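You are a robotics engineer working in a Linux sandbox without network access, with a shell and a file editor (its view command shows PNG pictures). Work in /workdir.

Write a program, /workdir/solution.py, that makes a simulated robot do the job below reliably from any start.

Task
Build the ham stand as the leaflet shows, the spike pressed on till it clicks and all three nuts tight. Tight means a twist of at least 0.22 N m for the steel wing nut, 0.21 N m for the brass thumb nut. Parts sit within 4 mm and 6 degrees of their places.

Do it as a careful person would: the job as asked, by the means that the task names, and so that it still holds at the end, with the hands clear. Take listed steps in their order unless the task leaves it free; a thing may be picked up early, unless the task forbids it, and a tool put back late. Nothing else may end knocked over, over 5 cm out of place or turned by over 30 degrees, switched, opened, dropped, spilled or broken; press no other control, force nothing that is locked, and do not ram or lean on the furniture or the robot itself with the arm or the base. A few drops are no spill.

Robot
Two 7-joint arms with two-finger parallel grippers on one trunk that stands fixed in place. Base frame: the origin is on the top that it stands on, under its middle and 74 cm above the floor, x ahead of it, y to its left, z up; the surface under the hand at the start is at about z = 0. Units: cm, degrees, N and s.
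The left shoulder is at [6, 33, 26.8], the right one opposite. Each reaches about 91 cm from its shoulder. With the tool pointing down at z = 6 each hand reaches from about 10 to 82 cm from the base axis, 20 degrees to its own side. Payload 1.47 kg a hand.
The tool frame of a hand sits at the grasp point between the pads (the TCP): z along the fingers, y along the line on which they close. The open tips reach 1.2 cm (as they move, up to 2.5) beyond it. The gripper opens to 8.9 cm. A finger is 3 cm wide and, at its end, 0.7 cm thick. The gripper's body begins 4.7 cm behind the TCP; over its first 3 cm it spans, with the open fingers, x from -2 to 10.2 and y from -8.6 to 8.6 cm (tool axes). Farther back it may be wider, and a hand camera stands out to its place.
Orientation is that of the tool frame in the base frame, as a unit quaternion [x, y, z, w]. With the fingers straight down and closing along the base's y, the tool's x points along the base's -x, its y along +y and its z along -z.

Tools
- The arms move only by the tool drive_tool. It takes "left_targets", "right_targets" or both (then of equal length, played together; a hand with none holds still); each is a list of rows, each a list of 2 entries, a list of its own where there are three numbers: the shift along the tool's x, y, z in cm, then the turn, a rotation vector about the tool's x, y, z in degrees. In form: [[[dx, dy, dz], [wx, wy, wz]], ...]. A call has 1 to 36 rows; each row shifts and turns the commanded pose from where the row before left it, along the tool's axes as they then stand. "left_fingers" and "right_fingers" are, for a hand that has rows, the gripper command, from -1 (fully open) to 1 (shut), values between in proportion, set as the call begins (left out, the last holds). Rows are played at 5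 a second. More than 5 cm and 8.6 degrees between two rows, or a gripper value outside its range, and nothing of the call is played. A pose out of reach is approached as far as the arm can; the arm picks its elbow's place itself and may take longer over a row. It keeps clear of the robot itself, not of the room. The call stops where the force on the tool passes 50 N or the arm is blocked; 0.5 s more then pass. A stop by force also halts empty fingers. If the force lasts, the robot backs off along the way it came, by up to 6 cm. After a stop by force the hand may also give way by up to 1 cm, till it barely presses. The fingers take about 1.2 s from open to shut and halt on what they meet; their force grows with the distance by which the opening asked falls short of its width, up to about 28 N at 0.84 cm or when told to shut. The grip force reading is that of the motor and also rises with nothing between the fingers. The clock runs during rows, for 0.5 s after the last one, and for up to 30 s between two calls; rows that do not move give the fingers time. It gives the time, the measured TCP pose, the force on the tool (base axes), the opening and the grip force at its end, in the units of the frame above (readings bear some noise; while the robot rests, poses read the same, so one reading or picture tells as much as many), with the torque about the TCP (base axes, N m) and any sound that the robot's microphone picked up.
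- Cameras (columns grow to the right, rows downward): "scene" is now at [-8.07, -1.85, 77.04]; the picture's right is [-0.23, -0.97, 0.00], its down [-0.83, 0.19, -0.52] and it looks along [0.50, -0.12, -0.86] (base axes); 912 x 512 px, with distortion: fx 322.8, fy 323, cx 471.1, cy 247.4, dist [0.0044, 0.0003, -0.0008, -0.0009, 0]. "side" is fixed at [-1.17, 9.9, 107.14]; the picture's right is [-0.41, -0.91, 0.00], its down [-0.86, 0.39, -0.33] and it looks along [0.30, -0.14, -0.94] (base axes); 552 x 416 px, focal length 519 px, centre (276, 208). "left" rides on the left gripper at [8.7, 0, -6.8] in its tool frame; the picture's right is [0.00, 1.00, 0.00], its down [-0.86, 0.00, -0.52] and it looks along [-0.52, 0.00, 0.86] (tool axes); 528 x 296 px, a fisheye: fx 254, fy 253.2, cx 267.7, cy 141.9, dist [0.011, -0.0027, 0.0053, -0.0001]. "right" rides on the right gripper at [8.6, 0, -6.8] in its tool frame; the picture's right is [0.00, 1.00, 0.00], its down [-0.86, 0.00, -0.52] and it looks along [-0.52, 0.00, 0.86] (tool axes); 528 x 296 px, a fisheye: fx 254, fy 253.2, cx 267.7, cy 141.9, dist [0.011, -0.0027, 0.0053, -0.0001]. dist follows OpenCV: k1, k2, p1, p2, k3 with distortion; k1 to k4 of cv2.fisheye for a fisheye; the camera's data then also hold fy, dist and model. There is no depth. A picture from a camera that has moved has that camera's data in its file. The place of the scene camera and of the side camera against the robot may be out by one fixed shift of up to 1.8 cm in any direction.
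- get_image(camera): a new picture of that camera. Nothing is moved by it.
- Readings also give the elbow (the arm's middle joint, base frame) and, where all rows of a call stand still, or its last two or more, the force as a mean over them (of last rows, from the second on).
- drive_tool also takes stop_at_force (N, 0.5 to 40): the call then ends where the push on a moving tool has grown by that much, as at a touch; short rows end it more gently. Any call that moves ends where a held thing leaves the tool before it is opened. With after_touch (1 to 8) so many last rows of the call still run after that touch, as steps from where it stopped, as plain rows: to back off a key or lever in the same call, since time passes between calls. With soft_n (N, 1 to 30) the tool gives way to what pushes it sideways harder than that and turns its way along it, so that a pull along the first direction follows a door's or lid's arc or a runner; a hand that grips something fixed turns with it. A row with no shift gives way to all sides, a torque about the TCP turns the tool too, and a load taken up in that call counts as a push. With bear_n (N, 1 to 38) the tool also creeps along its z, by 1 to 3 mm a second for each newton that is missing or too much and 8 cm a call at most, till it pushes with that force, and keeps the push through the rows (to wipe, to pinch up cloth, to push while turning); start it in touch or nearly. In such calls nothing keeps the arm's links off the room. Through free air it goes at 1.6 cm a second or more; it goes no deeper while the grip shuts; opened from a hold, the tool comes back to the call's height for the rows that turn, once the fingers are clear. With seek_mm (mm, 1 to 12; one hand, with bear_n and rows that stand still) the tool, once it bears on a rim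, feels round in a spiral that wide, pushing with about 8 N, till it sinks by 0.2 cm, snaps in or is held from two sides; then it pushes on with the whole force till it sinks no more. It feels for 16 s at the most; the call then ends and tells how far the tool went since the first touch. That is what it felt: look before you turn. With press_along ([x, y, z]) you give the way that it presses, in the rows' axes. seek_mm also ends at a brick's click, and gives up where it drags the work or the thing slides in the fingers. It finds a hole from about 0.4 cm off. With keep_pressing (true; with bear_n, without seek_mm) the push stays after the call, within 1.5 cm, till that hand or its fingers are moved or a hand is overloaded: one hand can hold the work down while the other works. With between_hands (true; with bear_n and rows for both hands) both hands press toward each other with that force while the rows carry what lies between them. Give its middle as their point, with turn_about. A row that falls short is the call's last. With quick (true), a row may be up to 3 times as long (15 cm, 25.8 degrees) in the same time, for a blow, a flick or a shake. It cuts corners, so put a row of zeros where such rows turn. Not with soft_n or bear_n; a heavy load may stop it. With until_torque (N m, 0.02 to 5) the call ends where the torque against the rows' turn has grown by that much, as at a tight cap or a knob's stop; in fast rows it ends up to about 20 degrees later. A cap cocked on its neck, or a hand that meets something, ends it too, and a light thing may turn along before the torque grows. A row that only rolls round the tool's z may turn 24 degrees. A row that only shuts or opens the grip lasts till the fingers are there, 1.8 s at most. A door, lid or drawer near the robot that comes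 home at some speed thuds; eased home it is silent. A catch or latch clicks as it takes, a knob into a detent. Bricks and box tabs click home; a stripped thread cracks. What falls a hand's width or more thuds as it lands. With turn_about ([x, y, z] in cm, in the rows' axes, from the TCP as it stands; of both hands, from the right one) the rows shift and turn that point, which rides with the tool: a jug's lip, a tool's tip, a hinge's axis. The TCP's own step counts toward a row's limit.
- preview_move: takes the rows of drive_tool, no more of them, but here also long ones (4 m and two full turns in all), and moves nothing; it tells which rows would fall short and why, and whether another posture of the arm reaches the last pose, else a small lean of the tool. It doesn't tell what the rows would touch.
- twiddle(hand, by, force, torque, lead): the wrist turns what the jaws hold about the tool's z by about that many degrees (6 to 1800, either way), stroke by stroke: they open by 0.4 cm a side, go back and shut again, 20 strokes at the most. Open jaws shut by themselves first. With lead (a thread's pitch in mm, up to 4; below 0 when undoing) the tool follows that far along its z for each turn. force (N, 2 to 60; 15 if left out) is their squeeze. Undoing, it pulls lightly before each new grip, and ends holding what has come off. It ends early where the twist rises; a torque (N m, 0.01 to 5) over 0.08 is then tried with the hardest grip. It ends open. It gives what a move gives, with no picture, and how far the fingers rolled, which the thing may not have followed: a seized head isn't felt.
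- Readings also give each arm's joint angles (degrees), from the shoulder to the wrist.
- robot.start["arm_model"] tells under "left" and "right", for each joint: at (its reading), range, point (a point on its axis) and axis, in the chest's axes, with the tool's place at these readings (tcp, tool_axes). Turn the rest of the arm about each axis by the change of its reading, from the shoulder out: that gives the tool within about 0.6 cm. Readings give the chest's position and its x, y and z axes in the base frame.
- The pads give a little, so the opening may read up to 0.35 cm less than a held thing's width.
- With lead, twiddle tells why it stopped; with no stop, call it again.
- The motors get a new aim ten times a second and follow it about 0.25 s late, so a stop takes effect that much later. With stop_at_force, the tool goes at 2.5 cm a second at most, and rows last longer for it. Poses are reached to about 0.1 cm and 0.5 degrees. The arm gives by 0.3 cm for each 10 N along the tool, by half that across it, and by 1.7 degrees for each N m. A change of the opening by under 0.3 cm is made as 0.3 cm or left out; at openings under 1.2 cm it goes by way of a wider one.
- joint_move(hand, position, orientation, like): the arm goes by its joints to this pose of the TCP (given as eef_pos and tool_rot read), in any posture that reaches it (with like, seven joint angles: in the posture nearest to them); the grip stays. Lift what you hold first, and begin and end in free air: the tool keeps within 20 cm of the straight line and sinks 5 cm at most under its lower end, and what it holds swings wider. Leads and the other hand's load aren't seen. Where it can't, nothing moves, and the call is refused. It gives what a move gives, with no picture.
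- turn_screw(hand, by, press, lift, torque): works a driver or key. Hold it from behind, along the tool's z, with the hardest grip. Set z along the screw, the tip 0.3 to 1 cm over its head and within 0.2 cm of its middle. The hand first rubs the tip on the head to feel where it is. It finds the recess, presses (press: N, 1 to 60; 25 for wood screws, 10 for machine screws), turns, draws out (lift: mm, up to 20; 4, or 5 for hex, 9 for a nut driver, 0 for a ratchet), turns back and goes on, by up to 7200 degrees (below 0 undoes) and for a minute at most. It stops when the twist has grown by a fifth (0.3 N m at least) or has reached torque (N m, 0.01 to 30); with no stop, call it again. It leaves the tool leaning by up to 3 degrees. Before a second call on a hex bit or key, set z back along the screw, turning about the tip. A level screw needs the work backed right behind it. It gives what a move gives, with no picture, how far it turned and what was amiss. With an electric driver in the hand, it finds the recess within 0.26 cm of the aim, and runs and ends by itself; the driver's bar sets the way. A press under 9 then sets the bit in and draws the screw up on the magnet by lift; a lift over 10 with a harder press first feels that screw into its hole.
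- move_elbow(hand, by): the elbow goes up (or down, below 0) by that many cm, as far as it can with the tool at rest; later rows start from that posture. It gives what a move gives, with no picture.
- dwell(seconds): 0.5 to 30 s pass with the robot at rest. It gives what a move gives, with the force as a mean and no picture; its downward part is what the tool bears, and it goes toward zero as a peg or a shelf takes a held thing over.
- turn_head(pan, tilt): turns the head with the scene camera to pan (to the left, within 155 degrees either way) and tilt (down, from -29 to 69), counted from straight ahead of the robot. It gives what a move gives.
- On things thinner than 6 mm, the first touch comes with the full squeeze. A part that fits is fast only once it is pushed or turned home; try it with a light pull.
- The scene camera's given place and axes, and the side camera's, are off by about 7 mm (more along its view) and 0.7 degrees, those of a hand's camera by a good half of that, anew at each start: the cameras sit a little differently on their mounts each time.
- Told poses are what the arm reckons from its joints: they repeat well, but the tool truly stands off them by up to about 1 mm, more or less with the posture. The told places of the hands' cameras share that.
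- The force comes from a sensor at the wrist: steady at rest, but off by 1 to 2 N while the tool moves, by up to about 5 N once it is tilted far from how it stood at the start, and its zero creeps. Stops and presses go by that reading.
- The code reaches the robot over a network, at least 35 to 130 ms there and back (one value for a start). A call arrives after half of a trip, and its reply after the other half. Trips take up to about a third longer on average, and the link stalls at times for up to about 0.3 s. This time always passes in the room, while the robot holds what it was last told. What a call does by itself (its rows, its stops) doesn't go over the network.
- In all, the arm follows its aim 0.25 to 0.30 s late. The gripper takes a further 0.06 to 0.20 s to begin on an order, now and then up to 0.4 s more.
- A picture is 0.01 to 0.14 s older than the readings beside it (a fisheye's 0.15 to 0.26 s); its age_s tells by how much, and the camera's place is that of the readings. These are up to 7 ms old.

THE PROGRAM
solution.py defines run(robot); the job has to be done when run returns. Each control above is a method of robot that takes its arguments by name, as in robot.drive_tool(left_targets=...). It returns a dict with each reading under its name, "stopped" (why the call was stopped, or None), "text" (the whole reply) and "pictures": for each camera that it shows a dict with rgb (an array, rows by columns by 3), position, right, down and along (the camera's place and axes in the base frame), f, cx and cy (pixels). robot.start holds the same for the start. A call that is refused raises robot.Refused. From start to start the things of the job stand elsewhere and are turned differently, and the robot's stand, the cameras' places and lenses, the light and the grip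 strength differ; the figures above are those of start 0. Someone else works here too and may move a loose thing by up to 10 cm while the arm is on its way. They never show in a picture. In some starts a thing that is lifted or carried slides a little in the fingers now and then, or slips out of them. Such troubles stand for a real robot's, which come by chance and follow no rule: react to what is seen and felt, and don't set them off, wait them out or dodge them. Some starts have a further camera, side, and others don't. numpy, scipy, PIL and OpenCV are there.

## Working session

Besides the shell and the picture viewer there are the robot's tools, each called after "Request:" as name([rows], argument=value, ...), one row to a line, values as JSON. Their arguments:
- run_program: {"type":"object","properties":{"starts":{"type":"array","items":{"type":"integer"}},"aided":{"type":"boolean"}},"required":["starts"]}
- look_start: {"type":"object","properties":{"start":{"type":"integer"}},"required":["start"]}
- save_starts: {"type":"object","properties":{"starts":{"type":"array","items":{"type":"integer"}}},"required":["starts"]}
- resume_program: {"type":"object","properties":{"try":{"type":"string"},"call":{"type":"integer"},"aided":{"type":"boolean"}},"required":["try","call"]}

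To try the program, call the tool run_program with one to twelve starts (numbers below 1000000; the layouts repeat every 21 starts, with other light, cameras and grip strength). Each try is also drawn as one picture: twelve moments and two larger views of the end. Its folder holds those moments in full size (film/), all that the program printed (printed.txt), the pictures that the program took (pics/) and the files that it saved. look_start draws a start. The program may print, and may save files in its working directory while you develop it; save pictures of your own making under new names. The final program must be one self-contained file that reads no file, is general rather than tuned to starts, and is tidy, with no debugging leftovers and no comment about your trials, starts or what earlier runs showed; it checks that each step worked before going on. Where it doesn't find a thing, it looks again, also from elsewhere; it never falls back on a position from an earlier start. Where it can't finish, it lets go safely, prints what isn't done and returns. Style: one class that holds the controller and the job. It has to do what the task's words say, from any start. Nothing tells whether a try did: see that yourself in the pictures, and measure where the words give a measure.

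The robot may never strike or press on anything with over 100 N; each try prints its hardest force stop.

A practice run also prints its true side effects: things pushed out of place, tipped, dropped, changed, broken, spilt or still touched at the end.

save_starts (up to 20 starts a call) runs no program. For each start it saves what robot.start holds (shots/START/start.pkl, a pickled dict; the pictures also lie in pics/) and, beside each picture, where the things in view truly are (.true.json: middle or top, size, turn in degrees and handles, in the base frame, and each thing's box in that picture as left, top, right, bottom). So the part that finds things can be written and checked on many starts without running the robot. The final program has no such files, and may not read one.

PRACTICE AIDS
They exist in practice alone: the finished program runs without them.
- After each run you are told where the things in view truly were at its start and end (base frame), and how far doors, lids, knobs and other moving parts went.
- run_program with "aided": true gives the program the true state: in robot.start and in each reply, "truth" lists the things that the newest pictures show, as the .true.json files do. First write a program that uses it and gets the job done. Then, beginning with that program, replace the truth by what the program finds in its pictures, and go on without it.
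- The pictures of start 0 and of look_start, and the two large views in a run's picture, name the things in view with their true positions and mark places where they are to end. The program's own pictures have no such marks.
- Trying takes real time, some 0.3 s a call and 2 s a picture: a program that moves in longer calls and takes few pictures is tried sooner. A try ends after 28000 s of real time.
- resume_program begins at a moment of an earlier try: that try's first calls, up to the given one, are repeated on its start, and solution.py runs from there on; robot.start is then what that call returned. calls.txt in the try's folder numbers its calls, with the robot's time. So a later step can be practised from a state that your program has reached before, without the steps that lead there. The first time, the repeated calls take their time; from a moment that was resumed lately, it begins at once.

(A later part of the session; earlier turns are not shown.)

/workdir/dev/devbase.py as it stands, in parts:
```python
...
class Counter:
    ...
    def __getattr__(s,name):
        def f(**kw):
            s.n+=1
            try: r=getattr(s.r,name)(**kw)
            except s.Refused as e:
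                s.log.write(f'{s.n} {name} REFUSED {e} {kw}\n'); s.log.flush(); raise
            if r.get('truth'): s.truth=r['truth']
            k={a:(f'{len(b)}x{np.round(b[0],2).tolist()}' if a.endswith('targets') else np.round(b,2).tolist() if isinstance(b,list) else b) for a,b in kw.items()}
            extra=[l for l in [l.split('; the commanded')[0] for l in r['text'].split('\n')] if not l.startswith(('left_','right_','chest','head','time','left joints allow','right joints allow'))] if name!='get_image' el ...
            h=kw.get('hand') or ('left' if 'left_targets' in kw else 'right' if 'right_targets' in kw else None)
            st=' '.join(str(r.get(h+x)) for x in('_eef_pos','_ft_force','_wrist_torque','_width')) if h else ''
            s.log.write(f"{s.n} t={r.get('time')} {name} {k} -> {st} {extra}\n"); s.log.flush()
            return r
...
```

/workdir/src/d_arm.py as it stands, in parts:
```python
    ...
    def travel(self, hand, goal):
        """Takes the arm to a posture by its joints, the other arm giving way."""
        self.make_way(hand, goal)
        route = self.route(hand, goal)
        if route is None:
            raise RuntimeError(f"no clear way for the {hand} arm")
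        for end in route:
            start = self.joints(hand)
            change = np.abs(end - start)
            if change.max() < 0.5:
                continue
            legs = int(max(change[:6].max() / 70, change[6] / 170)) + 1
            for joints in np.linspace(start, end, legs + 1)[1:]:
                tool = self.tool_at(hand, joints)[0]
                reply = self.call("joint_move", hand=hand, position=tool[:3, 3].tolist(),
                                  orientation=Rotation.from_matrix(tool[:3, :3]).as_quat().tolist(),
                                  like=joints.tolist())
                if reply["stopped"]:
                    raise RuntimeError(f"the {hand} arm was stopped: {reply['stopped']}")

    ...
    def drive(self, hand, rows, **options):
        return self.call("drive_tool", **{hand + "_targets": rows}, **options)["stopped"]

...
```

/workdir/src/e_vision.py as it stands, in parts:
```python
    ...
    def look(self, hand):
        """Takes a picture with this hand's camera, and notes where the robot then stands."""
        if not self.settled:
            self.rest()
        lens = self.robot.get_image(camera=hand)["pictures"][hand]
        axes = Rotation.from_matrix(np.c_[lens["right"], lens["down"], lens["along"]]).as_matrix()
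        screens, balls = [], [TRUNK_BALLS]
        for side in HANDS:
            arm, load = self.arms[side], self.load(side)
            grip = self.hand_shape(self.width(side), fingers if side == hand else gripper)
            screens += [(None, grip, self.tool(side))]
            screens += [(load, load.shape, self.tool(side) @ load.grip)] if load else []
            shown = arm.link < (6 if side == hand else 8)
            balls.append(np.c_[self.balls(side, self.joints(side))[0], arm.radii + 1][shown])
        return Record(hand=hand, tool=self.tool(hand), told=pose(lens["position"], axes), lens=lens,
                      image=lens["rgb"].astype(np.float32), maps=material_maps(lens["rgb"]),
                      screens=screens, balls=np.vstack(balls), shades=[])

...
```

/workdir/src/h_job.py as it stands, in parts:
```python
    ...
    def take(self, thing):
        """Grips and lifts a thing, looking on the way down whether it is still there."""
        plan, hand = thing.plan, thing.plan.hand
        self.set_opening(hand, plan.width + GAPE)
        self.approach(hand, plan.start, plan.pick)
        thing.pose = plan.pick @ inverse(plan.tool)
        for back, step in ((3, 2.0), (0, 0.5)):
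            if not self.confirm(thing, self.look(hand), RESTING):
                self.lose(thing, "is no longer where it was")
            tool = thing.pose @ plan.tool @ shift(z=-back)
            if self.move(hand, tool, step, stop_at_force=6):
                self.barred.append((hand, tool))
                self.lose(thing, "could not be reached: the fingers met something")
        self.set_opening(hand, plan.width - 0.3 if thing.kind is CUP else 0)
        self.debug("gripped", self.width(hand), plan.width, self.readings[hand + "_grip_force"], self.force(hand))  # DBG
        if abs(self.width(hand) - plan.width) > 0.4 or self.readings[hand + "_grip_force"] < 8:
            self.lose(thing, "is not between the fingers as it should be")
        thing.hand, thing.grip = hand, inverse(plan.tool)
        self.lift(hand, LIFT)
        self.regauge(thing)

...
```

```bash
cd /workdir; cat > dev/lg.py <<'E'
# lg.py run from to [mode]: compact log
import sys,re,glob
d=glob.glob(f'/workdir/runs/{sys.argv[1]}')[0] if glob.glob(f'/workdir/runs/{sys.argv[1]}') else glob.glob(f'/workdir/runs/{sys.argv[1]}*')[0]
a,b=int(sys.argv[2]),int(sys.argv[3]); mode=sys.argv[4] if len(sys.argv)>4 else 'a'
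n=0
for l in open(d+'/log.txt'):
    l=l.rstrip()
    if not l.startswith('   #'):
        n=int(l.split()[0])
        if not a<=n<=b: continue
        if mode=='d' and not ('stopped' in l or 'heard' in l or 'REFUSED' in l or 'reach' in l): continue
        if ' dwell ' in l and l.endswith('[]'): continue
        if 'get_image' in l: print(n,'pic',l.split("'")[3][0]) if mode=='a' else 0; continue
        l=re.sub(r"\{'hand': '(\w)\w+', 'position.*\} ->",r'\1',l)
        l=l.replace('drive_tool','D').replace('joint_move','J').replace("_targets'",'').replace("'",'').replace('0.0,','0,').replace('0.0]','0]').replace(', ',' ').replace('stop_at_force','saf').replace('[0 0 0]','0').replace('-0 ','0 ')
        print(l[:260])
    elif a<=n<=b: print(f' {n}#',re.sub(r'\s+',' ',l[4:])[:200])
E
python3 dev/lg.py 023_start2 76 420 d
```

```text
 79#  calibrated left 11 [np.float32(0.96)]
 79#  found saddle 0.86 [43.42 -4.74 0.06] 1.0
 79#  found brace 0.83 [ 36.55 -51.15 -0.02] 1.0
 79#  found brass thumb nut 0.81 [13.86 20.57 0.02] 1.0
 79#  found cradle 0.80 [29.54 7.47 -0.02] 1.0
 79#  found brace 0.80 [ 35.4 -66.16 0.02] 1.0
 79#  found drip cup 0.79 [56.94 22.62 0.04] 1.0
 79#  found clamp bar 0.86 [42.15 20.54 -0.01] 1.0
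 79#  found wing nut 0.80 [ 29.89 -54.49 0.85] 0.0
 79#  found spike 0.75 [12.31 -4.66 0.82] 0.0
 79#  found wing nut 0.74 [ 19.06 -58.07 0.83] 0.0
 79#  found spacer 0.73 [ 41.38 -42.75 0.02] 1.0
 79#  found spacer 0.66 [ 42.93 -67.32 -0.02] 1.0
 79#  [cp survey call 79]
 79#  plan cradle left True 0.0 4.96 [ 26.06 -11.47 3.1 ]
82 t=None preview_move {left: 4x[[0 0 1.77] [0 0 0]]} -> None None None None [every row is in reach]
 84#  confirm cradle 0.80 [0.89 0.88] [ 0.03 -0.02 0.06] [ 0.08 0.17 -0.09]
 87#  confirm cradle 0.92 [0.89 0.89] [-0. -0. 0.01] [-0.12 -0.03 0.03]
 89#  gripped 5.02 4.96 27.4 [-0.5 0.5 1.2]
 92#  held cradle 0.88 [0.93 0.89] [ 0.03 0.03 -0.06] [-0.13 0.19 0.07]
96 t=None preview_move {left: 2x[[-0.01 0.05 1.9] [0 0 0]]} -> None None None None [every row is in reach]
 98#  held cradle 0.86 [0.91 0.88] [0.1 0.01 0. ] [-0.04 -0.26 0.12]
 98#  confirm board 1.00 [1. 0.27] [-0.06 -0.03 0.02] [-0.01 -0.02 0.04]
 101#  held cradle 0.90 [0.93 0.88] [-0.02 -0. 0.01] [-0.01 -0.04 0. ]
 101#  confirm board 1.00 [0.97 0.25] [0. 0.01 0. ] [ 0.02 -0.02 -0.02]
 103#  aimed [ 0.07 -0.04 1.66] [ 0.08 0.32 -0.22] F[ 0.1 0. -1.6]
 104#  sunk [ 0.05 -0.07 0. ] [ 0.08 0.32 -0.22] F[0.9 0. 2.7]
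 106#  held cradle 0.89 [0.91 0.88] [-0.03 -0.01 -0.02] [0.04 0.12 0.04]
 106#  confirm board 0.97 [0.97 0.24] [0.02 0.01 0.01] [-0.01 0.01 -0. ]
 106#  seen [ 0.06 -0.08 0.03] [-0.14 0.16 -0.25] F[ 1.1 -1.2 1.5]
 106#  [cp in0 call 106]
 110#  confirm cradle 0.89 [0.94 0.86] [-0.1 -0.08 0.02] [-0.01 0.09 -0.05]
 110#  [cp done0 call 110]
 110#  plan spike left False 8.5 1.6 [14. 8. 0.27]
114 t=None preview_move {left: 4x[[0 0.01 1.76] [0 0 -0]]} -> None None None None [every row is in reach]
 116#  confirm spike 0.54 [0.95 1. ] [-0.04 0.08 -0.02] [ 0.49 -0.02 0. ]
 119#  confirm spike 0.79 [0.95 1. ] [ 0.13 -0.05 -0.01] [ 2.66 0. -0. ]
 121#  gripped 1.58 1.6 27.3 [ 0. -0.7 -0.2]
 124#  held spike 0.93 [0.43 1. ] [-0.02 0.07 0.02] [ 0.01 -0.46 0.03]
128 t=None preview_move {left: 3x[[-1.51 0 0.7] [0 0 0]]} -> None None None None [every row is in reach]
 130#  held spike 0.86 [0.12 1. ] [-0.16 -0.04 -0. ] [-0.01 -0.16 -0.1 ]
132 t=187.8 D {left: 13x[[-0.08 0 0.04] 0] saf: 2} -> [15.16 7.97 2.93] [-0.1 -0.2 0.3] [0.02 0.02 -0.06] 1.58 [stopped in row 13 (left hand): the force on the tool changed by as much as was asked]
 132#  set down -0.19988892403670955
 136#  confirm spike 0.79 [1. 1.] [ 0.03 -0.03 -0.01] [ 0.01 -0.03 0. ]
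 136#  plan spike right True 1.2 1.6 [26.06 -8.32 3.52]
144 t=None preview_move {right: 4x[[-0.02 -0.02 1.75] [0 0 0]]} -> None None None None [every row is in reach]
 146#  confirm spike 0.91 [1. 1.] [-0.08 0.04 0.01] [-0. -0.01 0. ]
 149#  confirm spike 0.87 [0.1 1. ] [-0.02 -0.01 0.01] [-0.01 0.01 0. ]
 151#  gripped 1.55 1.6 27.8 [ 0.2 0.2 -0.1]
 154#  held spike 0.94 [1. 1.] [ 0.07 0.02 -0.02] [0.06 1.07 0. ]
157 t=None preview_move {right: 2x[[0.01 0.06 1.7] [0 0 -0]]} -> None None None None [every row is in reach]
 159#  held spike 0.89 [1. 1.] [-0. 0. -0.04] [-0. -0.56 -0. ]
 159#  confirm board 0.98 [0.98 0.5 ] [ 0. -0.02 -0.02] [0.02 0.01 0.03]
 162#  held spike 0.72 [1. 1.] [ 0.03 -0.02 -0.06] [-0.01 -0.42 -0. ]
 162#  confirm board 0.98 [0.97 0.43] [ 0.02 -0. -0.01] [ 0.12 0.01 -0.02]
 164#  aimed [-0.03 -0.03 1.23] [ 0.16 -0.42 -0.02] F[ 0.2 -0.4 -0.4]
 166#  sunk [-0.04 0.04 0.18] [ 0.16 -0.19 -0.03] F[-0.6 -1.1 5.8]
 168#  held spike 0.84 [1. 1.] [-0.07 -0.01 -0.03] [-0.06 -0.88 0. ]
 168#  confirm board 0.99 [0.96 0.38] [-0.04 0.01 0.02] [ 0.04 -0.03 -0.01]
 168#  seen [-0.04 0. 0.2 ] [-0.65 -0.22 -0.02] F[-0.4 -1.3 5.7]
 168#  [cp in1 call 168]
 174#  confirm board 0.98 [0.98 0.53] [ 0.03 0.02 -0.02] [-0.01 0.02 0.04]
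176 t=247.5 D {right: 11x[[0 0 0.1] 0] saf: 3} -> [26.13 -8.29 9.28] [0.1 -0.1 0.6] [0.02 0.02 0] 0.0 [stopped in row 8 (right hand): the force on the tool changed by as much as was asked]
177 t=250.9 D {right: 14x[[0 0 0.06] 0] saf: 12} -> [26.32 -8.08 9.29] [-0.2 -0.9 3.6] [0.01 0.03 0] 0.0 [stopped in row 14 (right hand): the force on the tool changed by as much as was asked]
 177#  press [0.29 0.24 3.36] [-0.2 -0.9 3.6] False
178 t=254.1 D {right: 14x[[0 0 0.06] 0] saf: 12} -> [26.37 -8.03 9.29] [-0.2 -0.6 3.5] [0 0.02 0] 0.0 [stopped in row 13 (right hand): the force on the tool changed by as much as was asked]
 178#  press [0.35 0.3 3.36] [-0.2 -0.6 3.5] False
179 t=257.2 D {right: 14x[[0 0 0.06] 0] saf: 12} -> [26.38 -7.99 9.29] [-0.1 -0.6 4.0] [-0.03 0.07 -0.01] 0.0 [stopped in row 13 (right hand): the force on the tool changed by as much as was asked]
 179#  press [0.36 0.34 3.36] [-0.1 -0.6 4. ] False
180 t=263.4 D {right: 32x[[0 0 0.06] 0] saf: 38} -> [26.36 -7.96 9.29] [-0.1 0.1 3.1] [-0.04 0.07 0] 0.0 [stopped in row 27 (right hand): the force on the tool changed by as much as was asked]
 180#  press [0.34 0.37 3.36] [-0.1 0.1 3.1] False
 181#  SETBACK the spike has not clicked
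 183#  plan spike left True 0.7 1.6 [26.04 -8.32 3.51]
189 t=None preview_move {left: 4x[[-0.04 0.03 1.75] [0 0 0]]} -> None None None None [every row is in reach]
 191#  confirm spike 0.92 [1. 1.] [-0.08 -0.1 0.01] [ 0.01 -0.02 -0. ]
 194#  confirm spike 0.89 [1. 1.] [-0.01 -0.05 0.01] [-0.02 -0. 0. ]
 196#  gripped 1.55 1.6 27.4 [0.2 1.3 0.1]
 199#  held spike 0.90 [1. 1.] [-0.07 0.04 -0.09] [ 0.09 1. -0. ]
201 t=None preview_move {left: 2x[[-0.01 0 1.7] [0 0 0]]} -> None None None None [every row is in reach]
 203#  held spike 0.86 [1. 1.] [ 0.01 0.01 -0.04] [ 0.06 -0.15 -0. ]
 203#  confirm board 0.98 [0.98 0.53] [-0.03 -0.09 -0.01] [ 0.05 0. -0.04]
 206#  held spike 0.82 [1. 1.] [ 0.03 0.01 -0.02] [ 0. -0.72 -0. ]
 206#  confirm board 0.98 [0.98 0.44] [ 0. -0.01 0.01] [-0.05 -0.02 0.02]
 208#  aimed [-0.02 0.03 1.17] [-0.17 -0.16 -0.26] F[ 0. -0.4 -0.7]
 210#  sunk [0.02 0.01 0.12] [ 0.06 -0.39 -0.26] F[-0.3 -0.1 5.3]
 212#  held spike 0.87 [1. 1.] [-0.36 0.01 0.21] [ 0. -0.64 0. ]
 212#  confirm board 0.98 [0.98 0.38] [-0. 0. 0.] [-0.03 0.01 -0. ]
 212#  seen [ 0.03 -0.34 -0.09] [-0.55 -0.39 -0.26] F[ 0.3 -0.3 5.1]
 215#  held spike 0.84 [0.98 1. ] [ 0.26 0. -0.08] [ 0.04 1.49 -0. ]
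 215#  confirm board 0.98 [0.97 0.45] [ 0.01 -0. -0.01] [-0.02 0.03 0.01]
 218#  held spike 0.83 [1. 1.] [ 0.07 -0.01 -0.06] [ 0.01 0.08 -0. ]
 218#  confirm board 0.98 [0.97 0.45] [-0.01 0. -0.01] [-0.02 -0.01 -0.04]
 220#  aimed [ 0.08 -0.09 1.18] [ 0.02 -0.03 0.34] F[ 0.1 -0.4 -0.5]
 221#  sunk [ 0.04 -0.01 0.07] [ 0.14 -0.15 0.23] F[-1.2 2.4 9.5]
 223#  held spike 0.76 [1. 1.] [-0.09 0.01 -0.03] [ 0.01 -1.07 0. ]
 223#  confirm board 0.99 [0.99 0.38] [ 0.01 -0.01 0.03] [-0.01 -0.01 0.03]
 223#  seen [ 0.03 -0.1 0.08] [-0.93 -0.12 0.19] F[-1.4 2.6 9.7]
 223#  [cp in1 call 223]
 229#  confirm board 0.98 [0.98 0.53] [-0.01 0.03 0. ] [-0.03 -0. 0.01]
231 t=330.9 D {left: 11x[[0 0 0.1] 0] saf: 3} -> [26.13 -8.44 9.23] [0.2 -0.3 0.3] [0.04 0.01 -0.01] 0.0 [stopped in row 9 (left hand): the force on the tool changed by as much as was asked]
 232#  press [ 0.17 -0.33 3.18] [-0.2 -0.3 11.2] False
233 t=336.8 D {left: 14x[[0 0 0.06] 0] saf: 12} -> [26.26 -8.84 9.25] [0 -0.2 3.6] [0.08 0.01 -0.01] 0.0 [stopped in row 9 (left hand): the force on the tool changed by as much as was asked]
 233#  press [ 0.23 -0.48 3.3 ] [ 0. -0.2 3.6] False
234 t=340.2 D {left: 14x[[0 0 0.06] 0] saf: 12} -> [26.36 -9.11 9.09] [0.1 -0.3 0] [0.04 -0.01 -0.01] 0.0 [stopped in row 14 (left hand): the force on the tool changed by as much as was asked]
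 234#  press [ 0.34 -0.76 3.14] [ 0.1 -0.3 0. ] False
 235#  press [ 0.69 -1.29 2.4 ] [ 0.6 0.4 16.9] False
 236#  SETBACK the spike has not clicked
 238#  plan spike left True 0.7 1.6 [26.03 -8.39 3.52]
243 t=None preview_move {left: 4x[[-0.01 0 1.75] [0 0 0]]} -> None None None None [every row is in reach]
 245#  confirm spike 0.89 [1. 1.] [0.07 0. 0. ] [ 0.04 -0.03 -0. ]
 248#  confirm spike 0.93 [1. 1.] [0.05 0.02 0. ] [-0.04 -0.01 0. ]
 250#  gripped 1.55 1.6 27.6 [-0.2 0.1 0.3]
 253#  held spike 0.90 [1. 1.] [ 0.02 0.03 -0.07] [ 0.03 0.53 -0. ]
258 t=None preview_move {left: 2x[[0 0 1.7] [0 0 -0]]} -> None None None None [every row is in reach]
 260#  held spike 0.84 [1. 1.] [-0.09 0.03 -0.04] [-0.03 -0.05 -0. ]
 260#  confirm board 0.98 [0.99 0.52] [-0.02 -0.03 -0.01] [ 0.03 -0.02 -0.02]
 263#  held spike 0.82 [1. 1.] [ 0.04 -0. -0.03] [-0.08 -0.48 -0. ]
 263#  confirm board 0.98 [0.98 0.44] [ 0. -0.01 -0.01] [-0.01 0. -0.01]
 265#  aimed [-0.08 0.02 1.25] [ 0.11 0.29 -0.13] F[ 0.3 -0.4 -0.4]
 267#  sunk [0.02 0.05 0.2 ] [ 0.23 -0.06 -0.13] F[ 0.2 -0.3 5. ]
 269#  held spike 0.83 [1. 1.] [-0.31 -0. 0.23] [-0.02 -0.15 -0. ]
 269#  confirm board 0.99 [0.98 0.38] [ 0.01 -0. 0. ] [0. 0.03 0.04]
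 269#  seen [ 0.01 -0.25 -0.04] [ 0.08 -0.11 -0.17] F[ 0.3 -0.1 5.5]
 269#  [cp in1 call 269]
 275#  confirm board 0.99 [0.98 0.53] [ 0.01 0.03 -0.01] [ 0.02 -0.04 -0.01]
277 t=404.1 D {left: 11x[[0 0 0.1] 0] saf: 3} -> [26.01 -8.36 9.23] [0.4 -0.5 0.9] [0.05 0.03 0.01] 0.0 [stopped in row 8 (left hand): the force on the tool changed by as much as was asked]
 278#  press [ 0.05 -0.23 3.24] [ 0. 0.1 11.6] False
279 t=410.4 D {left: 14x[[0 0 0.06] 0] saf: 12} -> [26.22 -8.72 9.26] [-0.1 0.2 3.1] [0.05 0 -0.01] 0.0 [stopped in row 11 (left hand): the force on the tool changed by as much as was asked]
 279#  press [ 0.18 -0.33 3.36] [-0.1 0.2 3.1] False
280 t=414.2 D {left: 14x[[0 0 0.06] 0] saf: 12} -> [26.34 -9.0 9.17] [0.5 -0.7 1.6] [0.08 0.04 -0.01] 0.0 [stopped in row 14 (left hand): the force on the tool changed by as much as was asked]
 280#  press [ 0.31 -0.63 3.27] [ 0.5 -0.7 1.6] False
 281#  press [ 0.44 -1.1 3.13] [-4.2 6.8 32.1] False
 282#  SETBACK the spike has not clicked
 284#  plan spike left True 0.7 1.6 [26.05 -8.41 3.47]
287 t=None preview_move {left: 4x[[0 0 1.75] [0 0 -0]]} -> None None None None [every row is in reach]
 289#  confirm spike 0.94 [1. 1.] [-0.1 -0.01 0. ] [-0.05 -0.02 0. ]
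 292#  confirm spike 0.93 [1. 1.] [-0.07 0.02 0.01] [-0.03 -0.01 -0. ]
 294#  gripped 1.55 1.6 28.4 [ 0.2 -0.2 -0.4]
 297#  held spike 0.83 [1. 1.] [-0.07 0.05 -0.05] [ 0.03 -0.09 -0. ]
299 t=None preview_move {left: 2x[[-0.05 0 1.7] [0 0 -0]]} -> None None None None [every row is in reach]
 301#  held spike 0.93 [1. 1.] [ 0.22 0.01 -0.08] [ 0.06 1.47 -0. ]
 301#  confirm board 0.99 [0.99 0.52] [-0.02 -0.02 0. ] [-0.03 0.02 -0.02]
 304#  held spike 0.83 [0.99 1. ] [ 0.01 0.02 -0.02] [ 0.08 -0.76 -0. ]
 304#  confirm board 0.98 [0.97 0.45] [-0. 0. -0.] [ 0. -0. -0.03]
 306#  aimed [-0.04 -0.03 1.12] [-0.18 -0.15 -0.11] F[-0.1 -0.1 -0.8]
 308#  sunk [ 0.02 -0.01 0.13] [ 0.05 -0.27 -0.11] F[ 0.4 -0.4 3.2]
 310#  held spike 0.94 [1. 1.] [-0.28 -0. 0.23] [-0.02 -0.55 -0. ]
 310#  confirm board 0.99 [0.97 0.38] [ 0.02 0.01 -0.01] [0.01 0.02 0.02]
 310#  seen [ 0.01 -0.32 -0.09] [-0.52 -0.31 -0.14] F[ 0.2 -0.4 3.5]
 313#  held spike 0.79 [0.98 1. ] [ 0.17 0.01 -0.09] [ 0.05 1.64 -0. ]
 313#  confirm board 0.98 [0.99 0.46] [-0.01 0.01 0.02] [-0.04 -0. 0.07]
 316#  held spike 0.90 [1. 1.] [ 0.03 -0.02 -0.06] [-0.04 -0.03 0. ]
 316#  confirm board 0.98 [0.97 0.45] [-0.03 0.01 -0. ] [-0.01 0.02 -0.03]
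 318#  aimed [ 0.05 -0.05 1.12] [ 0.11 0.03 -0.17] F[ 0.2 -0.3 -0.5]
 320#  sunk [0.15 0.12 0.73] [ 0.34 -0.2 -0.16] F[0.6 0.6 6.3]
 322#  held spike 0.83 [1. 1.] [ 0.02 0.02 -0.03] [-0.01 -0.38 0. ]
 322#  confirm board 0.99 [0.96 0.4 ] [ 0.02 -0.02 -0. ] [ 0.05 -0.01 -0. ]
 322#  seen [0.16 0.12 0.76] [-0.09 -0.2 -0.16] F[0.8 1. 6.3]
 325#  held spike 0.87 [1. 1.] [ 0.05 0. -0.03] [-0.03 -0.31 0. ]
 325#  confirm board 0.99 [0.95 0.44] [-0.01 0.01 0.01] [ 0.02 -0.02 0.02]
 328#  held spike 0.86 [1. 1.] [ 0.04 0. -0.02] [-0.02 -0.57 -0. ]
 328#  confirm board 0.97 [0.97 0.44] [ 0. 0. -0.01] [-0.01 -0.01 -0.01]
 330#  aimed [0.14 0.04 1.21] [-0.18 -0.22 -0.06] F[ 0.1 -0.1 -0.5]
 331#  sunk [0.06 0.02 0.1 ] [ 0.05 -0.33 -0.06] F[-1.3 2.6 9.7]
 333#  held spike 0.91 [1. 1.] [-0.35 -0.01 0.21] [-0.03 -0.32 -0. ]
 333#  confirm board 0.99 [0.96 0.38] [-0. -0. 0.] [0. 0.01 0. ]
 333#  seen [ 0.05 -0.33 -0.12] [-0.28 -0.37 -0.06] F[-1.3 2.6 9.8]
 336#  held spike 0.73 [0.99 1. ] [ 0.16 -0.02 -0.07] [0. 1.39 0. ]
 336#  confirm board 0.99 [0.98 0.45] [-0.02 0.02 0.02] [-0. -0.01 0. ]
 339#  held spike 0.84 [1. 1.] [ 0.04 0.02 -0.03] [ 0.05 -0.02 -0. ]
 339#  confirm board 0.99 [0.97 0.45] [ 0.01 -0.02 -0.01] [ 0.02 -0.01 0. ]
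 341#  aimed [-0.03 0.01 1.2 ] [0.16 0.04 0.16] F[ 0.4 0.1 -0.8]
 343#  sunk [0.02 0.05 0.69] [ 0.16 -0.19 0.05] F[-1.3 0.7 8.9]
 345#  held spike 0.80 [1. 1.] [ 0.04 -0.01 -0.04] [-0.02 -0.51 -0. ]
 345#  confirm board 0.98 [0.96 0.4 ] [-0. 0. 0.] [0. 0.01 0.01]
 345#  seen [0.02 0.09 0.72] [-0.36 -0.22 0.04] F[-1.5 0.6 8.9]
 348#  held spike 0.78 [1. 1.] [ 0.04 -0.01 -0.03] [ 0.02 -0.55 -0. ]
 348#  confirm board 0.99 [0.97 0.44] [ 0.01 0.01 -0.01] [-0.04 0.03 -0.05]
 351#  held spike 0.88 [1. 1.] [ 0. -0.01 -0.04] [ 0.01 -0.13 -0. ]
 351#  confirm board 0.99 [0.97 0.43] [-0.02 0.01 0. ] [-0.02 0.01 0.02]
 353#  aimed [-0.02 -0.13 1.16] [-0.29 0.01 0.06] F[ 0. -0.3 -0.8]
 354#  sunk [ 0.03 -0.04 0.08] [-0.18 -0.22 0.07] F[-0.7 1.5 7.8]
 356#  held spike 0.77 [1. 1.] [-0.02 0.02 -0.03] [ 0.03 -0.32 0. ]
 356#  confirm board 0.94 [0.96 0.38] [ 0.02 -0.02 0.01] [ 0.01 -0.01 0.04]
 356#  seen [ 0.03 -0.07 0.1 ] [-0.5 -0.17 0.02] F[-0.7 1.6 8. ]
 356#  [cp in1 call 356]
 362#  confirm board 0.97 [0.99 0.53] [-0.02 0.02 -0.01] [ 0.03 0. -0.03]
364 t=520.8 D {left: 11x[[0 0 0.1] 0] saf: 3} -> [26.08 -8.48 9.24] [0.2 0 0] [0.01 -0.01 -0.01] 0.0 [stopped in row 9 (left hand): the force on the tool changed by as much as was asked]
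365 t=524.5 D {left: 14x[[0 0 0.06] 0] saf: 12} -> [26.17 -8.59 9.24] [0.4 -0.4 1.3] [0.07 0.03 -0.01] 0.0 [stopped in row 14 (left hand): the force on the tool changed by as much as was asked]
 365#  press [ 0.18 -0.22 3.32] [ 0.4 -0.4 1.3] False
366 t=528.2 D {left: 14x[[0 0 0.06] 0] saf: 12} -> [26.24 -8.76 9.24] [-0.1 0.2 2.3] [0.04 0 0] 0.0 [stopped in row 14 (left hand): the force on the tool changed by as much as was asked]
 366#  press [ 0.25 -0.38 3.32] [-0.1 0.2 2.3] False
367 t=531.4 D {left: 14x[[0 0 0.06] 0] saf: 12} -> [26.31 -8.93 9.25] [0 0.4 3.0] [0 0.02 0] 0.0 [stopped in row 13 (left hand): the force on the tool changed by as much as was asked]
 367#  press [ 0.32 -0.55 3.33] [0. 0.4 3. ] False
 368#  press [ 0.4 -0.87 3.2 ] [-5.4 8.5 35.7] False
 369#  SETBACK the spike has not clicked
 371#  plan spike left True 0.7 1.6 [26. -8.39 3.5 ]
374 t=None preview_move {left: 4x[[0 0 1.75] 0]} -> None None None None [every row is in reach]
 376#  confirm spike 0.88 [1. 1.] [-0.09 0.01 0. ] [-0.03 -0.01 0. ]
 379#  confirm spike 0.92 [1. 1.] [-0.01 0.01 0.02] [ 0.02 -0.02 -0. ]
 381#  gripped 1.55 1.6 27.9 [ 0.1 0.9 -0.2]
 384#  held spike 0.97 [1. 1.] [ 0.06 0.06 -0.08] [0.21 0.91 0.01]
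386 t=None preview_move {left: 2x[[0 0 1.7] 0]} -> None None None None [every row is in reach]
 388#  held spike 0.89 [1. 1.] [ 0.09 0.01 -0.05] [ 0.17 -0.16 -0. ]
 388#  confirm board 0.99 [0.99 0.52] [ 0.02 -0.01 -0.01] [-0. 0. 0.]
 391#  held spike 0.82 [1. 1.] [ 0.01 -0. -0.04] [ 0.08 -0.31 -0. ]
 391#  confirm board 0.98 [0.97 0.44] [-0.02 0.01 0. ] [ 0.04 -0. 0. ]
 393#  aimed [-0. 0.04 1.15] [-0.3 0.1 0.03] F[ 0.1 0.1 -0.6]
 395#  sunk [0.06 0.08 0.19] [-0.07 -0.12 0.03] F[-0.2 0.5 4.7]
 397#  held spike 0.79 [1. 1.] [ 0.02 -0. -0.02] [-0. -0.41 -0. ]
 397#  confirm board 0.98 [0.96 0.38] [ 0.03 -0.01 0.01] [-0. -0.01 0.02]
 397#  seen [0.05 0.07 0.2 ] [-0.48 -0.12 0.01] F[0.1 0.5 5. ]
 397#  [cp in1 call 397]
 403#  confirm board 0.98 [0.98 0.53] [-0.03 -0. 0. ] [ 0.01 0. -0.02]
405 t=583.2 D {left: 11x[[0 0 0.1] 0] saf: 3} -> [25.95 -8.41 9.26] [0.2 0 -0.2] [0.01 0.02 0] 0.0 [stopped in row 9 (left hand): the force on the tool changed by as much as was asked]
406 t=586.7 D {left: 14x[[0 0 0.06] 0] saf: 12} -> [26.04 -8.54 9.26] [0.1 0.6 2.6] [0.02 0.03 0] 0.0 [stopped in row 14 (left hand): the force on the tool changed by as much as was asked]
 406#  press [ 0.06 -0.16 3.33] [0.1 0.6 2.6] False
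407 t=590.4 D {left: 14x[[0 0 0.06] 0] saf: 12} -> [26.12 -8.74 9.28] [0.2 0.4 2.5] [0.04 0.06 0] 0.0 [stopped in row 14 (left hand): the force on the tool changed by as much as was asked]
 407#  press [ 0.14 -0.36 3.35] [0.2 0.4 2.5] False
408 t=594.0 D {left: 14x[[0 0 0.06] 0] saf: 12} -> [26.23 -8.87 9.26] [-0.2 0.2 3.1] [-0.02 0.01 -0.01] 0.0 [stopped in row 14 (left hand): the force on the tool changed by as much as was asked]
 408#  press [ 0.26 -0.51 3.33] [-0.2 0.2 3.1] False
 409#  press [ 0.37 -0.91 3.21] [-5.5 8.3 35.4] False
 410#  SETBACK the spike has not clicked
 412#  plan spike left True 0.7 1.6 [26. -8.4 3.5]
415 t=None preview_move {left: 4x[[0 -0.01 1.75] 0]} -> None None None None [every row is in reach]
 417#  confirm spike 0.87 [1. 1.] [-0.08 0.02 0. ] [-0.01 -0.01 -0. ]
 420#  confirm spike 0.95 [1. 1.] [-0. -0.04 0.01] [-0.01 0.01 0. ]
```

```bash
cd /workdir; python3 dev/lg.py 023_start2 500 760 d | grep -v "preview_move" | cut -c1-250 | head -150
```

```text
 502#  confirm spike 0.97 [1. 1.] [-0.04 -0.02 0.01] [ 0.04 0.01 -0. ]
 504#  gripped 1.55 1.6 27.8 [ 0.2 1. -0.3]
 507#  held spike 0.94 [1. 1.] [ 0.04 0.05 -0.07] [ 0.07 0.68 -0. ]
 514#  held spike 0.91 [1. 1.] [ 0.11 -0.02 -0.05] [-0.05 -0.06 -0. ]
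 514#  confirm board 0.97 [0.98 0.48] [-0.02 0.07 0.01] [-0.03 -0.03 -0.03]
 517#  held spike 0.76 [1. 1.] [ 0.01 -0.01 -0.05] [-0.05 -0.35 0. ]
 517#  confirm board 0.99 [0.96 0.43] [-0.02 -0.01 0.01] [-0.03 0.01 -0.01]
 519#  aimed [-0.04 0.01 1.23] [ 0.12 -0.18 0.17] F[ 0.4 -0.2 -0.7]
 521#  sunk [0.01 0.03 0.13] [ 0.23 -0.41 0.17] F[ 0.4 -0.2 4.8]
 523#  held spike 0.91 [1. 1.] [-0.35 0. 0.22] [ 0.01 -0.91 -0. ]
 523#  confirm board 0.99 [0.95 0.35] [ 0.02 0.02 -0.01] [ 0.02 0.01 -0.01]
 523#  seen [ 0.03 0.36 -0.08] [ 1.13 -0.42 0.19] F[ 0.6 -0.2 4.8]
 526#  held spike 0.84 [0.98 1. ] [ 0.28 0.01 -0.09] [ 0.04 1.89 -0. ]
 526#  confirm board 0.99 [0.97 0.45] [-0.01 0.01 0. ] [-0.07 -0.08 -0.04]
 529#  held spike 0.77 [1. 1.] [ 0.06 0. -0.05] [0. 0.16 0. ]
 529#  confirm board 0.98 [0.96 0.45] [-0.01 -0.01 0.01] [0.02 0.05 0.06]
 531#  aimed [-0.06 -0.01 1.23] [ 0.05 -0.08 -0.18] F[ 0.3 0. -0.8]
 532#  sunk [0.01 0.04 0.07] [ 0.16 -0.31 -0.18] F[0. 1.2 7.6]
 534#  held spike 0.92 [1. 1.] [-0.31 -0.01 0.22] [-0.05 -0.8 0. ]
 534#  confirm board 0.99 [0.93 0.33] [ 0. 0.01 -0.01] [-0.01 -0.03 -0.02]
 534#  seen [ 0.03 0.35 -0.13] [ 0.98 -0.24 -0.17] F[0. 1.2 7.6]
 537#  held spike 0.69 [0.98 1. ] [ 0.17 0. -0.08] [0.01 1.75 0. ]
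 537#  confirm board 0.98 [0.97 0.45] [ 0.02 -0.01 0.01] [0.06 0.01 0.02]
 540#  held spike 0.78 [1. 1.] [ 0.05 -0.03 -0.04] [ 0.01 -0.35 -0. ]
 540#  confirm board 0.94 [0.96 0.45] [-0.01 -0.01 -0.02] [-0.06 0.05 0.01]
 542#  aimed [0.09 0. 1.17] [0.14 0.26 0.15] F[ 0.4 -0.2 -0.7]
 544#  sunk [0.15 0.04 0.68] [0.02 0.49 0.15] F[-0.5 -0.6 6.3]
 546#  held spike 0.80 [1. 1.] [ 0.04 0.01 -0.05] [-0.01 -0.64 -0. ]
 546#  confirm board 1.00 [0.97 0.38] [-0.01 0.01 0. ] [ 0.01 -0.03 -0.04]
 546#  seen [ 0.16 -0. 0.74] [0.66 0.53 0.19] F[-0.6 -0.6 6.1]
 549#  held spike 0.82 [1. 1.] [ 0.01 -0. -0.05] [ 0.04 -0.31 -0. ]
 549#  confirm board 0.99 [0.96 0.44] [ 0.03 -0. 0. ] [0.01 0.01 0. ]
 552#  held spike 0.77 [1. 1.] [ 0.05 0. -0.04] [-0.05 -0.42 -0. ]
 552#  confirm board 0.97 [0.96 0.44] [-0.01 -0.02 0.01] [-0.05 -0.01 0.03]
 554#  aimed [-0.07 0.06 1.16] [-0.07 -0.05 0.15] F[ 0.2 -0.2 -0.6]
 555#  sunk [-0.01 0.07 0.08] [ 0.04 -0.16 0.15] F[-0.5 1.4 7.6]
 557#  held spike 0.92 [1. 1.] [-0.36 -0. 0.21] [-0.04 -0.97 0. ]
 557#  confirm board 0.99 [0.95 0.34] [-0. 0.03 -0. ] [ 0.04 -0. 0.02]
 557#  seen [ 0.02 0.44 -0.13] [ 0.97 -0.13 0.13] F[-0.3 1.5 7.3]
 560#  held spike 0.81 [0.98 1. ] [ 0.26 0.03 -0.08] [ 0.05 1.81 -0. ]
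 560#  confirm board 0.97 [0.95 0.45] [-0.03 0.02 -0. ] [-0.11 -0.03 -0.01]
 563#  held spike 0.84 [1. 1.] [ 0.01 -0.02 -0.04] [-0.04 0.01 -0. ]
 563#  confirm board 0.97 [0.96 0.44] [ 0.04 -0.04 0. ] [ 0.05 -0. 0.01]
 565#  aimed [-0.12 0.01 1.15] [0.24 0.23 0.14] F[ 0.1 -0.4 -0.6]
 566#  sunk [-0.02 0.13 0. ] [0.47 0.01 0.13] F[1.6 0.5 7. ]
 568#  held spike 0.93 [1. 1.] [ 0.01 -0.01 -0.03] [-0.03 -1.35 -0. ]
 568#  confirm board 1.00 [0.94 0.33] [-0.02 0.02 -0.01] [-0.07 0.02 -0.03]
 568#  seen [0.01 0.13 0.03] [1.89 0.02 0.16] F[1.5 0.5 7.1]
 568#  [cp in1 call 568]
 574#  confirm board 1.00 [0.98 0.49] [-0.01 0.01 0. ] [0.01 0. 0.02]
576 t=829.6 D {left: 11x[[0 0 0.1] 0] saf: 3} -> [25.96 -8.34 9.24] [0.2 -0.3 0.3] [0.06 0.02 -0.02] 0.0 [stops so far: 1 the hardest at 50 N stopped in row 10 (left hand): the force on the tool changed by as much as was asked]
 577#  press [ 0.11 -0.31 3.24] [ 0. 0.5 11.4] False
578 t=835.7 D {left: 14x[[0 0 0.06] 0] saf: 12} -> [26.16 -8.66 9.24] [0.3 -0.2 2.5] [0.07 0.04 -0.01] 0.0 [stops so far: 1 the hardest at 50 N stopped in row 10 (left hand): the force on the tool changed by as much as was asked]
 578#  press [ 0.19 -0.4 3.33] [ 0.3 -0.2 2.5] False
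579 t=839.6 D {left: 14x[[0 0 0.06] 0] saf: 12} -> [26.32 -8.97 9.22] [0.1 -0.3 1.5] [0.07 0.01 0] 0.0 [stops so far: 1 the hardest at 50 N stopped in row 14 (left hand): the force on the tool changed by as much as was asked]
 579#  press [ 0.36 -0.74 3.31] [ 0.1 -0.3 1.5] False
580 t=846.6 D {left: 32x[[0 0 0.06] 0] saf: 38} -> [26.41 -9.36 8.3] [-2.4 1.5 16.8] [0.23 0.07 0] 0.0 [heard: snap stops so far: 1 the hardest at 50 N]
 580#  press [ 0.46 -1.14 2.39] [-2.4 1.5 16.8] True
 581#  [cp done1 call 581]
 581#  plan brass thumb nut right True 5.7 3.06 [ 25.92 -15.58 3.49]
 590#  confirm brass thumb nut 0.94 [0.66 1. ] [-0.01 0.09 0. ] [ 0. -0.02 -3.33]
 593#  confirm brass thumb nut 0.98 [0.71 1. ] [ 0.01 -0.01 0.01] [-0.01 -0.01 0.53]
 595#  gripped 3.2 3.06 27.5 [-0.1 0.1 0.4]
 598#  held brass thumb nut 0.98 [0.75 0.99] [-0.08 -0.03 0.02] [ 0.02 -0.4 0.03]
 605#  held brass thumb nut 0.98 [0.85 0.98] [-0.03 0.08 -0.02] [0.13 0.04 0.02]
 605#  confirm board 1.00 [0.97 0.56] [0.09 0.02 0.01] [ 0.1 0.08 -0.03]
 608#  held brass thumb nut 0.98 [0.81 0.97] [0.01 0.01 0. ] [0.04 0.04 0.02]
 608#  confirm board 1.00 [0.97 0.53] [-0. -0.01 -0. ] [ 0.07 -0.02 0.02]
 610#  aimed [-0.03 0.04 1.2 ] [ 0.15 -0.07 -0.18] F[-0.1 0.3 -0.5]
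611 t=889.0 D {right: 13x[[0 0 0.08] 0] saf: 3} -> [25.89 -15.6 7.01] [0.7 1.1 -2.8] [-0.12 -0.01 -0.01] 3.2 [stops so far: 1 the hardest at 50 N stopped in row 7 (right hand): the force on the tool changed by as much as was asked]
 611#  sunk [ 0.01 -0. 0.74] [ 0.15 -0.07 -0.18] F[ 0.7 1.1 -2.8]
 613#  held brass thumb nut 0.93 [0.8 0.97] [ 0.03 0.01 -0.03] [0.06 0.12 0.01]
 613#  confirm board 1.00 [0.97 0.51] [-0.01 0.01 0. ] [0.05 0. 0.06]
 613#  seen [-0. -0. 0.77] [-0.03 -0.06 -0.25] F[ 0.6 1.1 -3. ]
 613#  [cp in2 call 613]
 614#  stroke 0 0.77 None [0.02, -0.12, 0.03] [-3.5 -3.6 0.7] 3.2
 618#  confirm board 1.00 [0.97 0.52] [0.02 0.01 0.01] [0.02 0. 0.01]
 618#  confirm brass thumb nut 0.97 [0.8 1. ] [ 0. -0. 0.] [-0.02 -0. -0.05]
 621#  stroke 1 0.71 None [-0.06, -0.02, 0.02] [-3.1 -0.1 0.4] 3.2
 625#  confirm board 1.00 [0.97 0.49] [-0.01 0.02 0.01] [ 0.02 -0.01 -0.01]
 625#  confirm brass thumb nut 0.97 [0.79 1. ] [ 0. 0. -0.] [-0.02 0.01 -0.77]
 628#  stroke 2 0.64 None [-0.04, -0.01, -0.04] [ 1.4 1.5 -0.2] 3.2
 632#  confirm board 1.00 [0.97 0.51] [-0.01 -0.02 -0.01] [0.02 0.01 0. ]
 632#  confirm brass thumb nut 0.97 [0.78 1. ] [ 0.01 -0. -0.02] [-0.02 0. -1.01]
 635#  stroke 3 0.56 None [-0.08, 0.01, -0.03] [ 1.4 1.7 -2.7] 3.2
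 639#  confirm board 1.00 [0.96 0.5 ] [ 0.01 0.01 -0.01] [-0. -0.01 -0.01]
 639#  confirm brass thumb nut 0.98 [0.79 1. ] [ 0.01 -0. 0.01] [-0.04 -0.01 -1.28]
 642#  stroke 4 0.51 None [0.01, 0.12, 0.03] [-5.9 4.1 0.3] 3.2
 646#  confirm board 1.00 [0.97 0.5 ] [0. 0.01 0. ] [0.01 0.01 0. ]
 646#  confirm brass thumb nut 0.96 [0.79 1. ] [0. 0. 0.01] [-0.04 -0.01 -1.31]
 649#  stroke 5 0.46 None [-0.23, 0.12, 0.02] [-2.4 0.9 0. ] 3.2
 653#  confirm board 1.00 [0.97 0.5 ] [-0.02 0. -0.01] [0.01 0.01 0.02]
 653#  confirm brass thumb nut 0.96 [0.79 1. ] [0. 0. 0.] [-0.05 0.02 -1.09]
 656#  stroke 6 0.39 None [-0.1, 0.01, 0.03] [-4.1 0.2 0. ] 3.2
 660#  confirm board 1.00 [0.97 0.49] [ 0.01 -0. -0.01] [-0.01 -0. -0.03]
 660#  confirm brass thumb nut 0.97 [0.78 1. ] [-0. 0. 0.01] [-0.04 0.01 -1.16]
 663#  stroke 7 0.34 None [-0.06, -0.04, 0.04] [-0.4 -2.4 0.2] 3.2
 667#  confirm board 1.00 [0.97 0.48] [0. 0.01 0.02] [0.01 0. 0.01]
 667#  confirm brass thumb nut 0.96 [0.77 1. ] [ 0. 0. -0.] [-0.03 0.02 -1.11]
 670#  stroke 8 0.27 None [0.16, 0.0, 0.04] [-6.2 -2.3 0.8] 3.2
 674#  confirm board 0.99 [0.97 0.49] [ 0.01 -0.03 0. ] [ 0.01 -0. 0. ]
 674#  confirm brass thumb nut 0.94 [0.78 1. ] [ 0.01 -0. -0.01] [-0.06 0.01 -1.2 ]
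 677#  stroke 9 0.2 None [-0.22, 0.25, 0.03] [-5.2 -0.9 0.4] 3.2
 681#  confirm board 1.00 [0.97 0.48] [-0.02 -0.01 -0.01] [ 0. -0.01 -0. ]
 681#  confirm brass thumb nut 0.93 [0.78 1. ] [ 0.01 -0. 0. ] [-0.05 0.01 -0.71]
 684#  stroke 10 0.14 None [-0.25, 0.07, 0.03] [-3.2 -1.9 0.4] 3.2
 688#  confirm board 1.00 [0.97 0.48] [0.01 0.03 0. ] [-0.02 -0.01 0. ]
 688#  confirm brass thumb nut 0.97 [0.78 1. ] [ 0.01 -0. 0. ] [-0.04 0.01 -0.09]
 691#  stroke 11 0.08 None [-0.27, 0.08, 0.11] [-2.3 -1.1 0.4] 3.2
 695#  confirm board 1.00 [0.97 0.47] [ 0.01 -0.01 0. ] [-0.01 -0. -0.02]
 695#  confirm brass thumb nut 0.98 [0.77 1. ] [ 0. -0. -0.] [-0.03 -0.02 0.45]
698 t=1033.1 D {right: 30x[0 [0.01 -0.02 6.0]] until_torque: 0.3 turn_about: [-0.03 0.08 2.77]} -> [25.89 -15.57 6.25] [-3.3 -1.1 1.9] [-0.01 -0.02 -0.32] 2.97 [stops so far: 1 the hardest at 50 N stopped in row 8 (right hand): the torque grew by the
 698#  stroke 12 0.02 stopped in row 8 (right hand): the torque grew by the amount asked; the commanded pose is now the measured one [-0.01, -0.02, -0.32] [-3.3 -1.1 1.9] 2.97
 699#  rest [-0.16, 0.09, -0.13] [-0.13 -0.34 33.95]
700 t=1035.3 D {right: 20x[0 [0 0 1.5]] until_torque: 0.3} -> [25.89 -15.57 6.25] [-0.4 0.5 0] [-0.09 -0.04 -0.37] 2.97 [stops so far: 1 the hardest at 50 N stopped in row 3 (right hand): the torque grew by the amount asked]
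 700#  again stopped in row 3 (right hand): the torque grew by the amount asked; the commanded pose is now the measured one [-0.09, -0.04, -0.37] [-0.02 -0.37 34.72]
701 t=1036.3 D {right: 20x[0 [0 0 1.5]] until_torque: 0.3} -> [25.89 -15.56 6.25] [-0.7 0.9 0.6] [0.01 0.07 -0.07] 2.97 [stops so far: 1 the hardest at 50 N stopped in row 3 (right hand): the torque grew by the amount asked]
 701#  again stopped in row 3 (right hand): the torque grew by the amount asked; the commanded pose is now the measured one [0.01, 0.07, -0.07] [-0.02 -0.37 35.55]
702 t=1037.5 D {right: 20x[0 [0 0 1.5]] until_torque: 0.4} -> [25.89 -15.56 6.25] [-0.5 0.9 0.8] [0.06 0.09 -0.29] 2.97 [stops so far: 1 the hardest at 50 N stopped in row 3 (right hand): the torque grew by the amount asked]
 702#  again stopped in row 3 (right hand): the torque grew by the amount asked; the commanded pose is now the measured one [0.06, 0.09, -0.29] [-0.02 -0.37 36.28]
 706#  confirm brass thumb nut 0.76 [0.72 1. ] [-0. -0.04 -0.01] [-0.03 -0. -0.2 ]
 706#  [cp done2 call 706]
 706#  plan drip cup left True 0.7 5.5 [ 25.94 -23.55 1.1 ]
 712#  confirm drip cup 0.83 [0.88 1. ] [-0.03 0.02 0.01] [-0.01 0.23 0.3 ]
 715#  confirm drip cup 0.76 [0.87 1. ] [-0.02 -0.02 0. ] [ 0. 0.13 -0.18]
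 717#  gripped 5.48 5.5 17.7 [ 0.1 -0.5 -0.3]
 720#  held drip cup 0.62 [0.88 1. ] [-0.12 0.04 0.02] [ 0.36 -0.5 0.04]
 728#  held drip cup 0.61 [0.88 1. ] [-0.11 0.05 0.06] [ 0.16 1.05 -0.01]
 728#  confirm board 0.92 [1. 0.21] [-0.16 -0.07 -0.03] [ 0. 0.01 -0.01]
 731#  held drip cup 0.56 [0.86 1. ] [ 0.02 -0. -0.06] [ 0.04 0.89 -0.28]
 731#  confirm board 0.97 [1. 0.22] [ 0.01 -0.01 0.01] [-0.02 0.01 0.01]
 733#  aimed [-0.01 -0.01 2.19] [-0.15 0.18 0.07] F[-0.2 -0.9 -1.3]
 734#  sunk [-0.02 0.02 0.08] [ 0.09 -0.54 0.39] F[ 0.5 -0.5 3.1]
 736#  held drip cup 0.76 [0.93 0.87] [ 0.12 -0.01 -0.01] [-0.08 -1.43 0.22]
 736#  confirm board 0.95 [1. 0.21] [-0.01 0.01 0.01] [-0. 0.01 -0.01]
 736#  seen [0.13 0.04 0.07] [0.01 0.72 0.17] F[0.4 0.1 4.1]
 736#  [cp in3 call 736]
 740#  confirm drip cup 0.69 [0.97 0.87] [ 0.05 0.01 -0.05] [ 0.12 -1.3 0.36]
 740#  [cp done3 call 740]
 740#  plan upright right True 1.2 2.8 [ 25.67 -37.32 1.29]
 749#  confirm upright 0.88 [0.92 1. ] [-0.31 -0.1 0.03] [-0.05 0.18 0.09]
 752#  confirm upright 0.84 [0.94 1. ] [ 0.03 -0.02 0. ] [ 0.09 -0.01 -0.23]
 754#  gripped 2.81 2.8 27.7 [-0.4 0.5 0.2]
 757#  held upright 0.87 [0.84 0.95] [ 0.05 -0.04 -0.09] [ 0.29 0.3 -0.19]
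```

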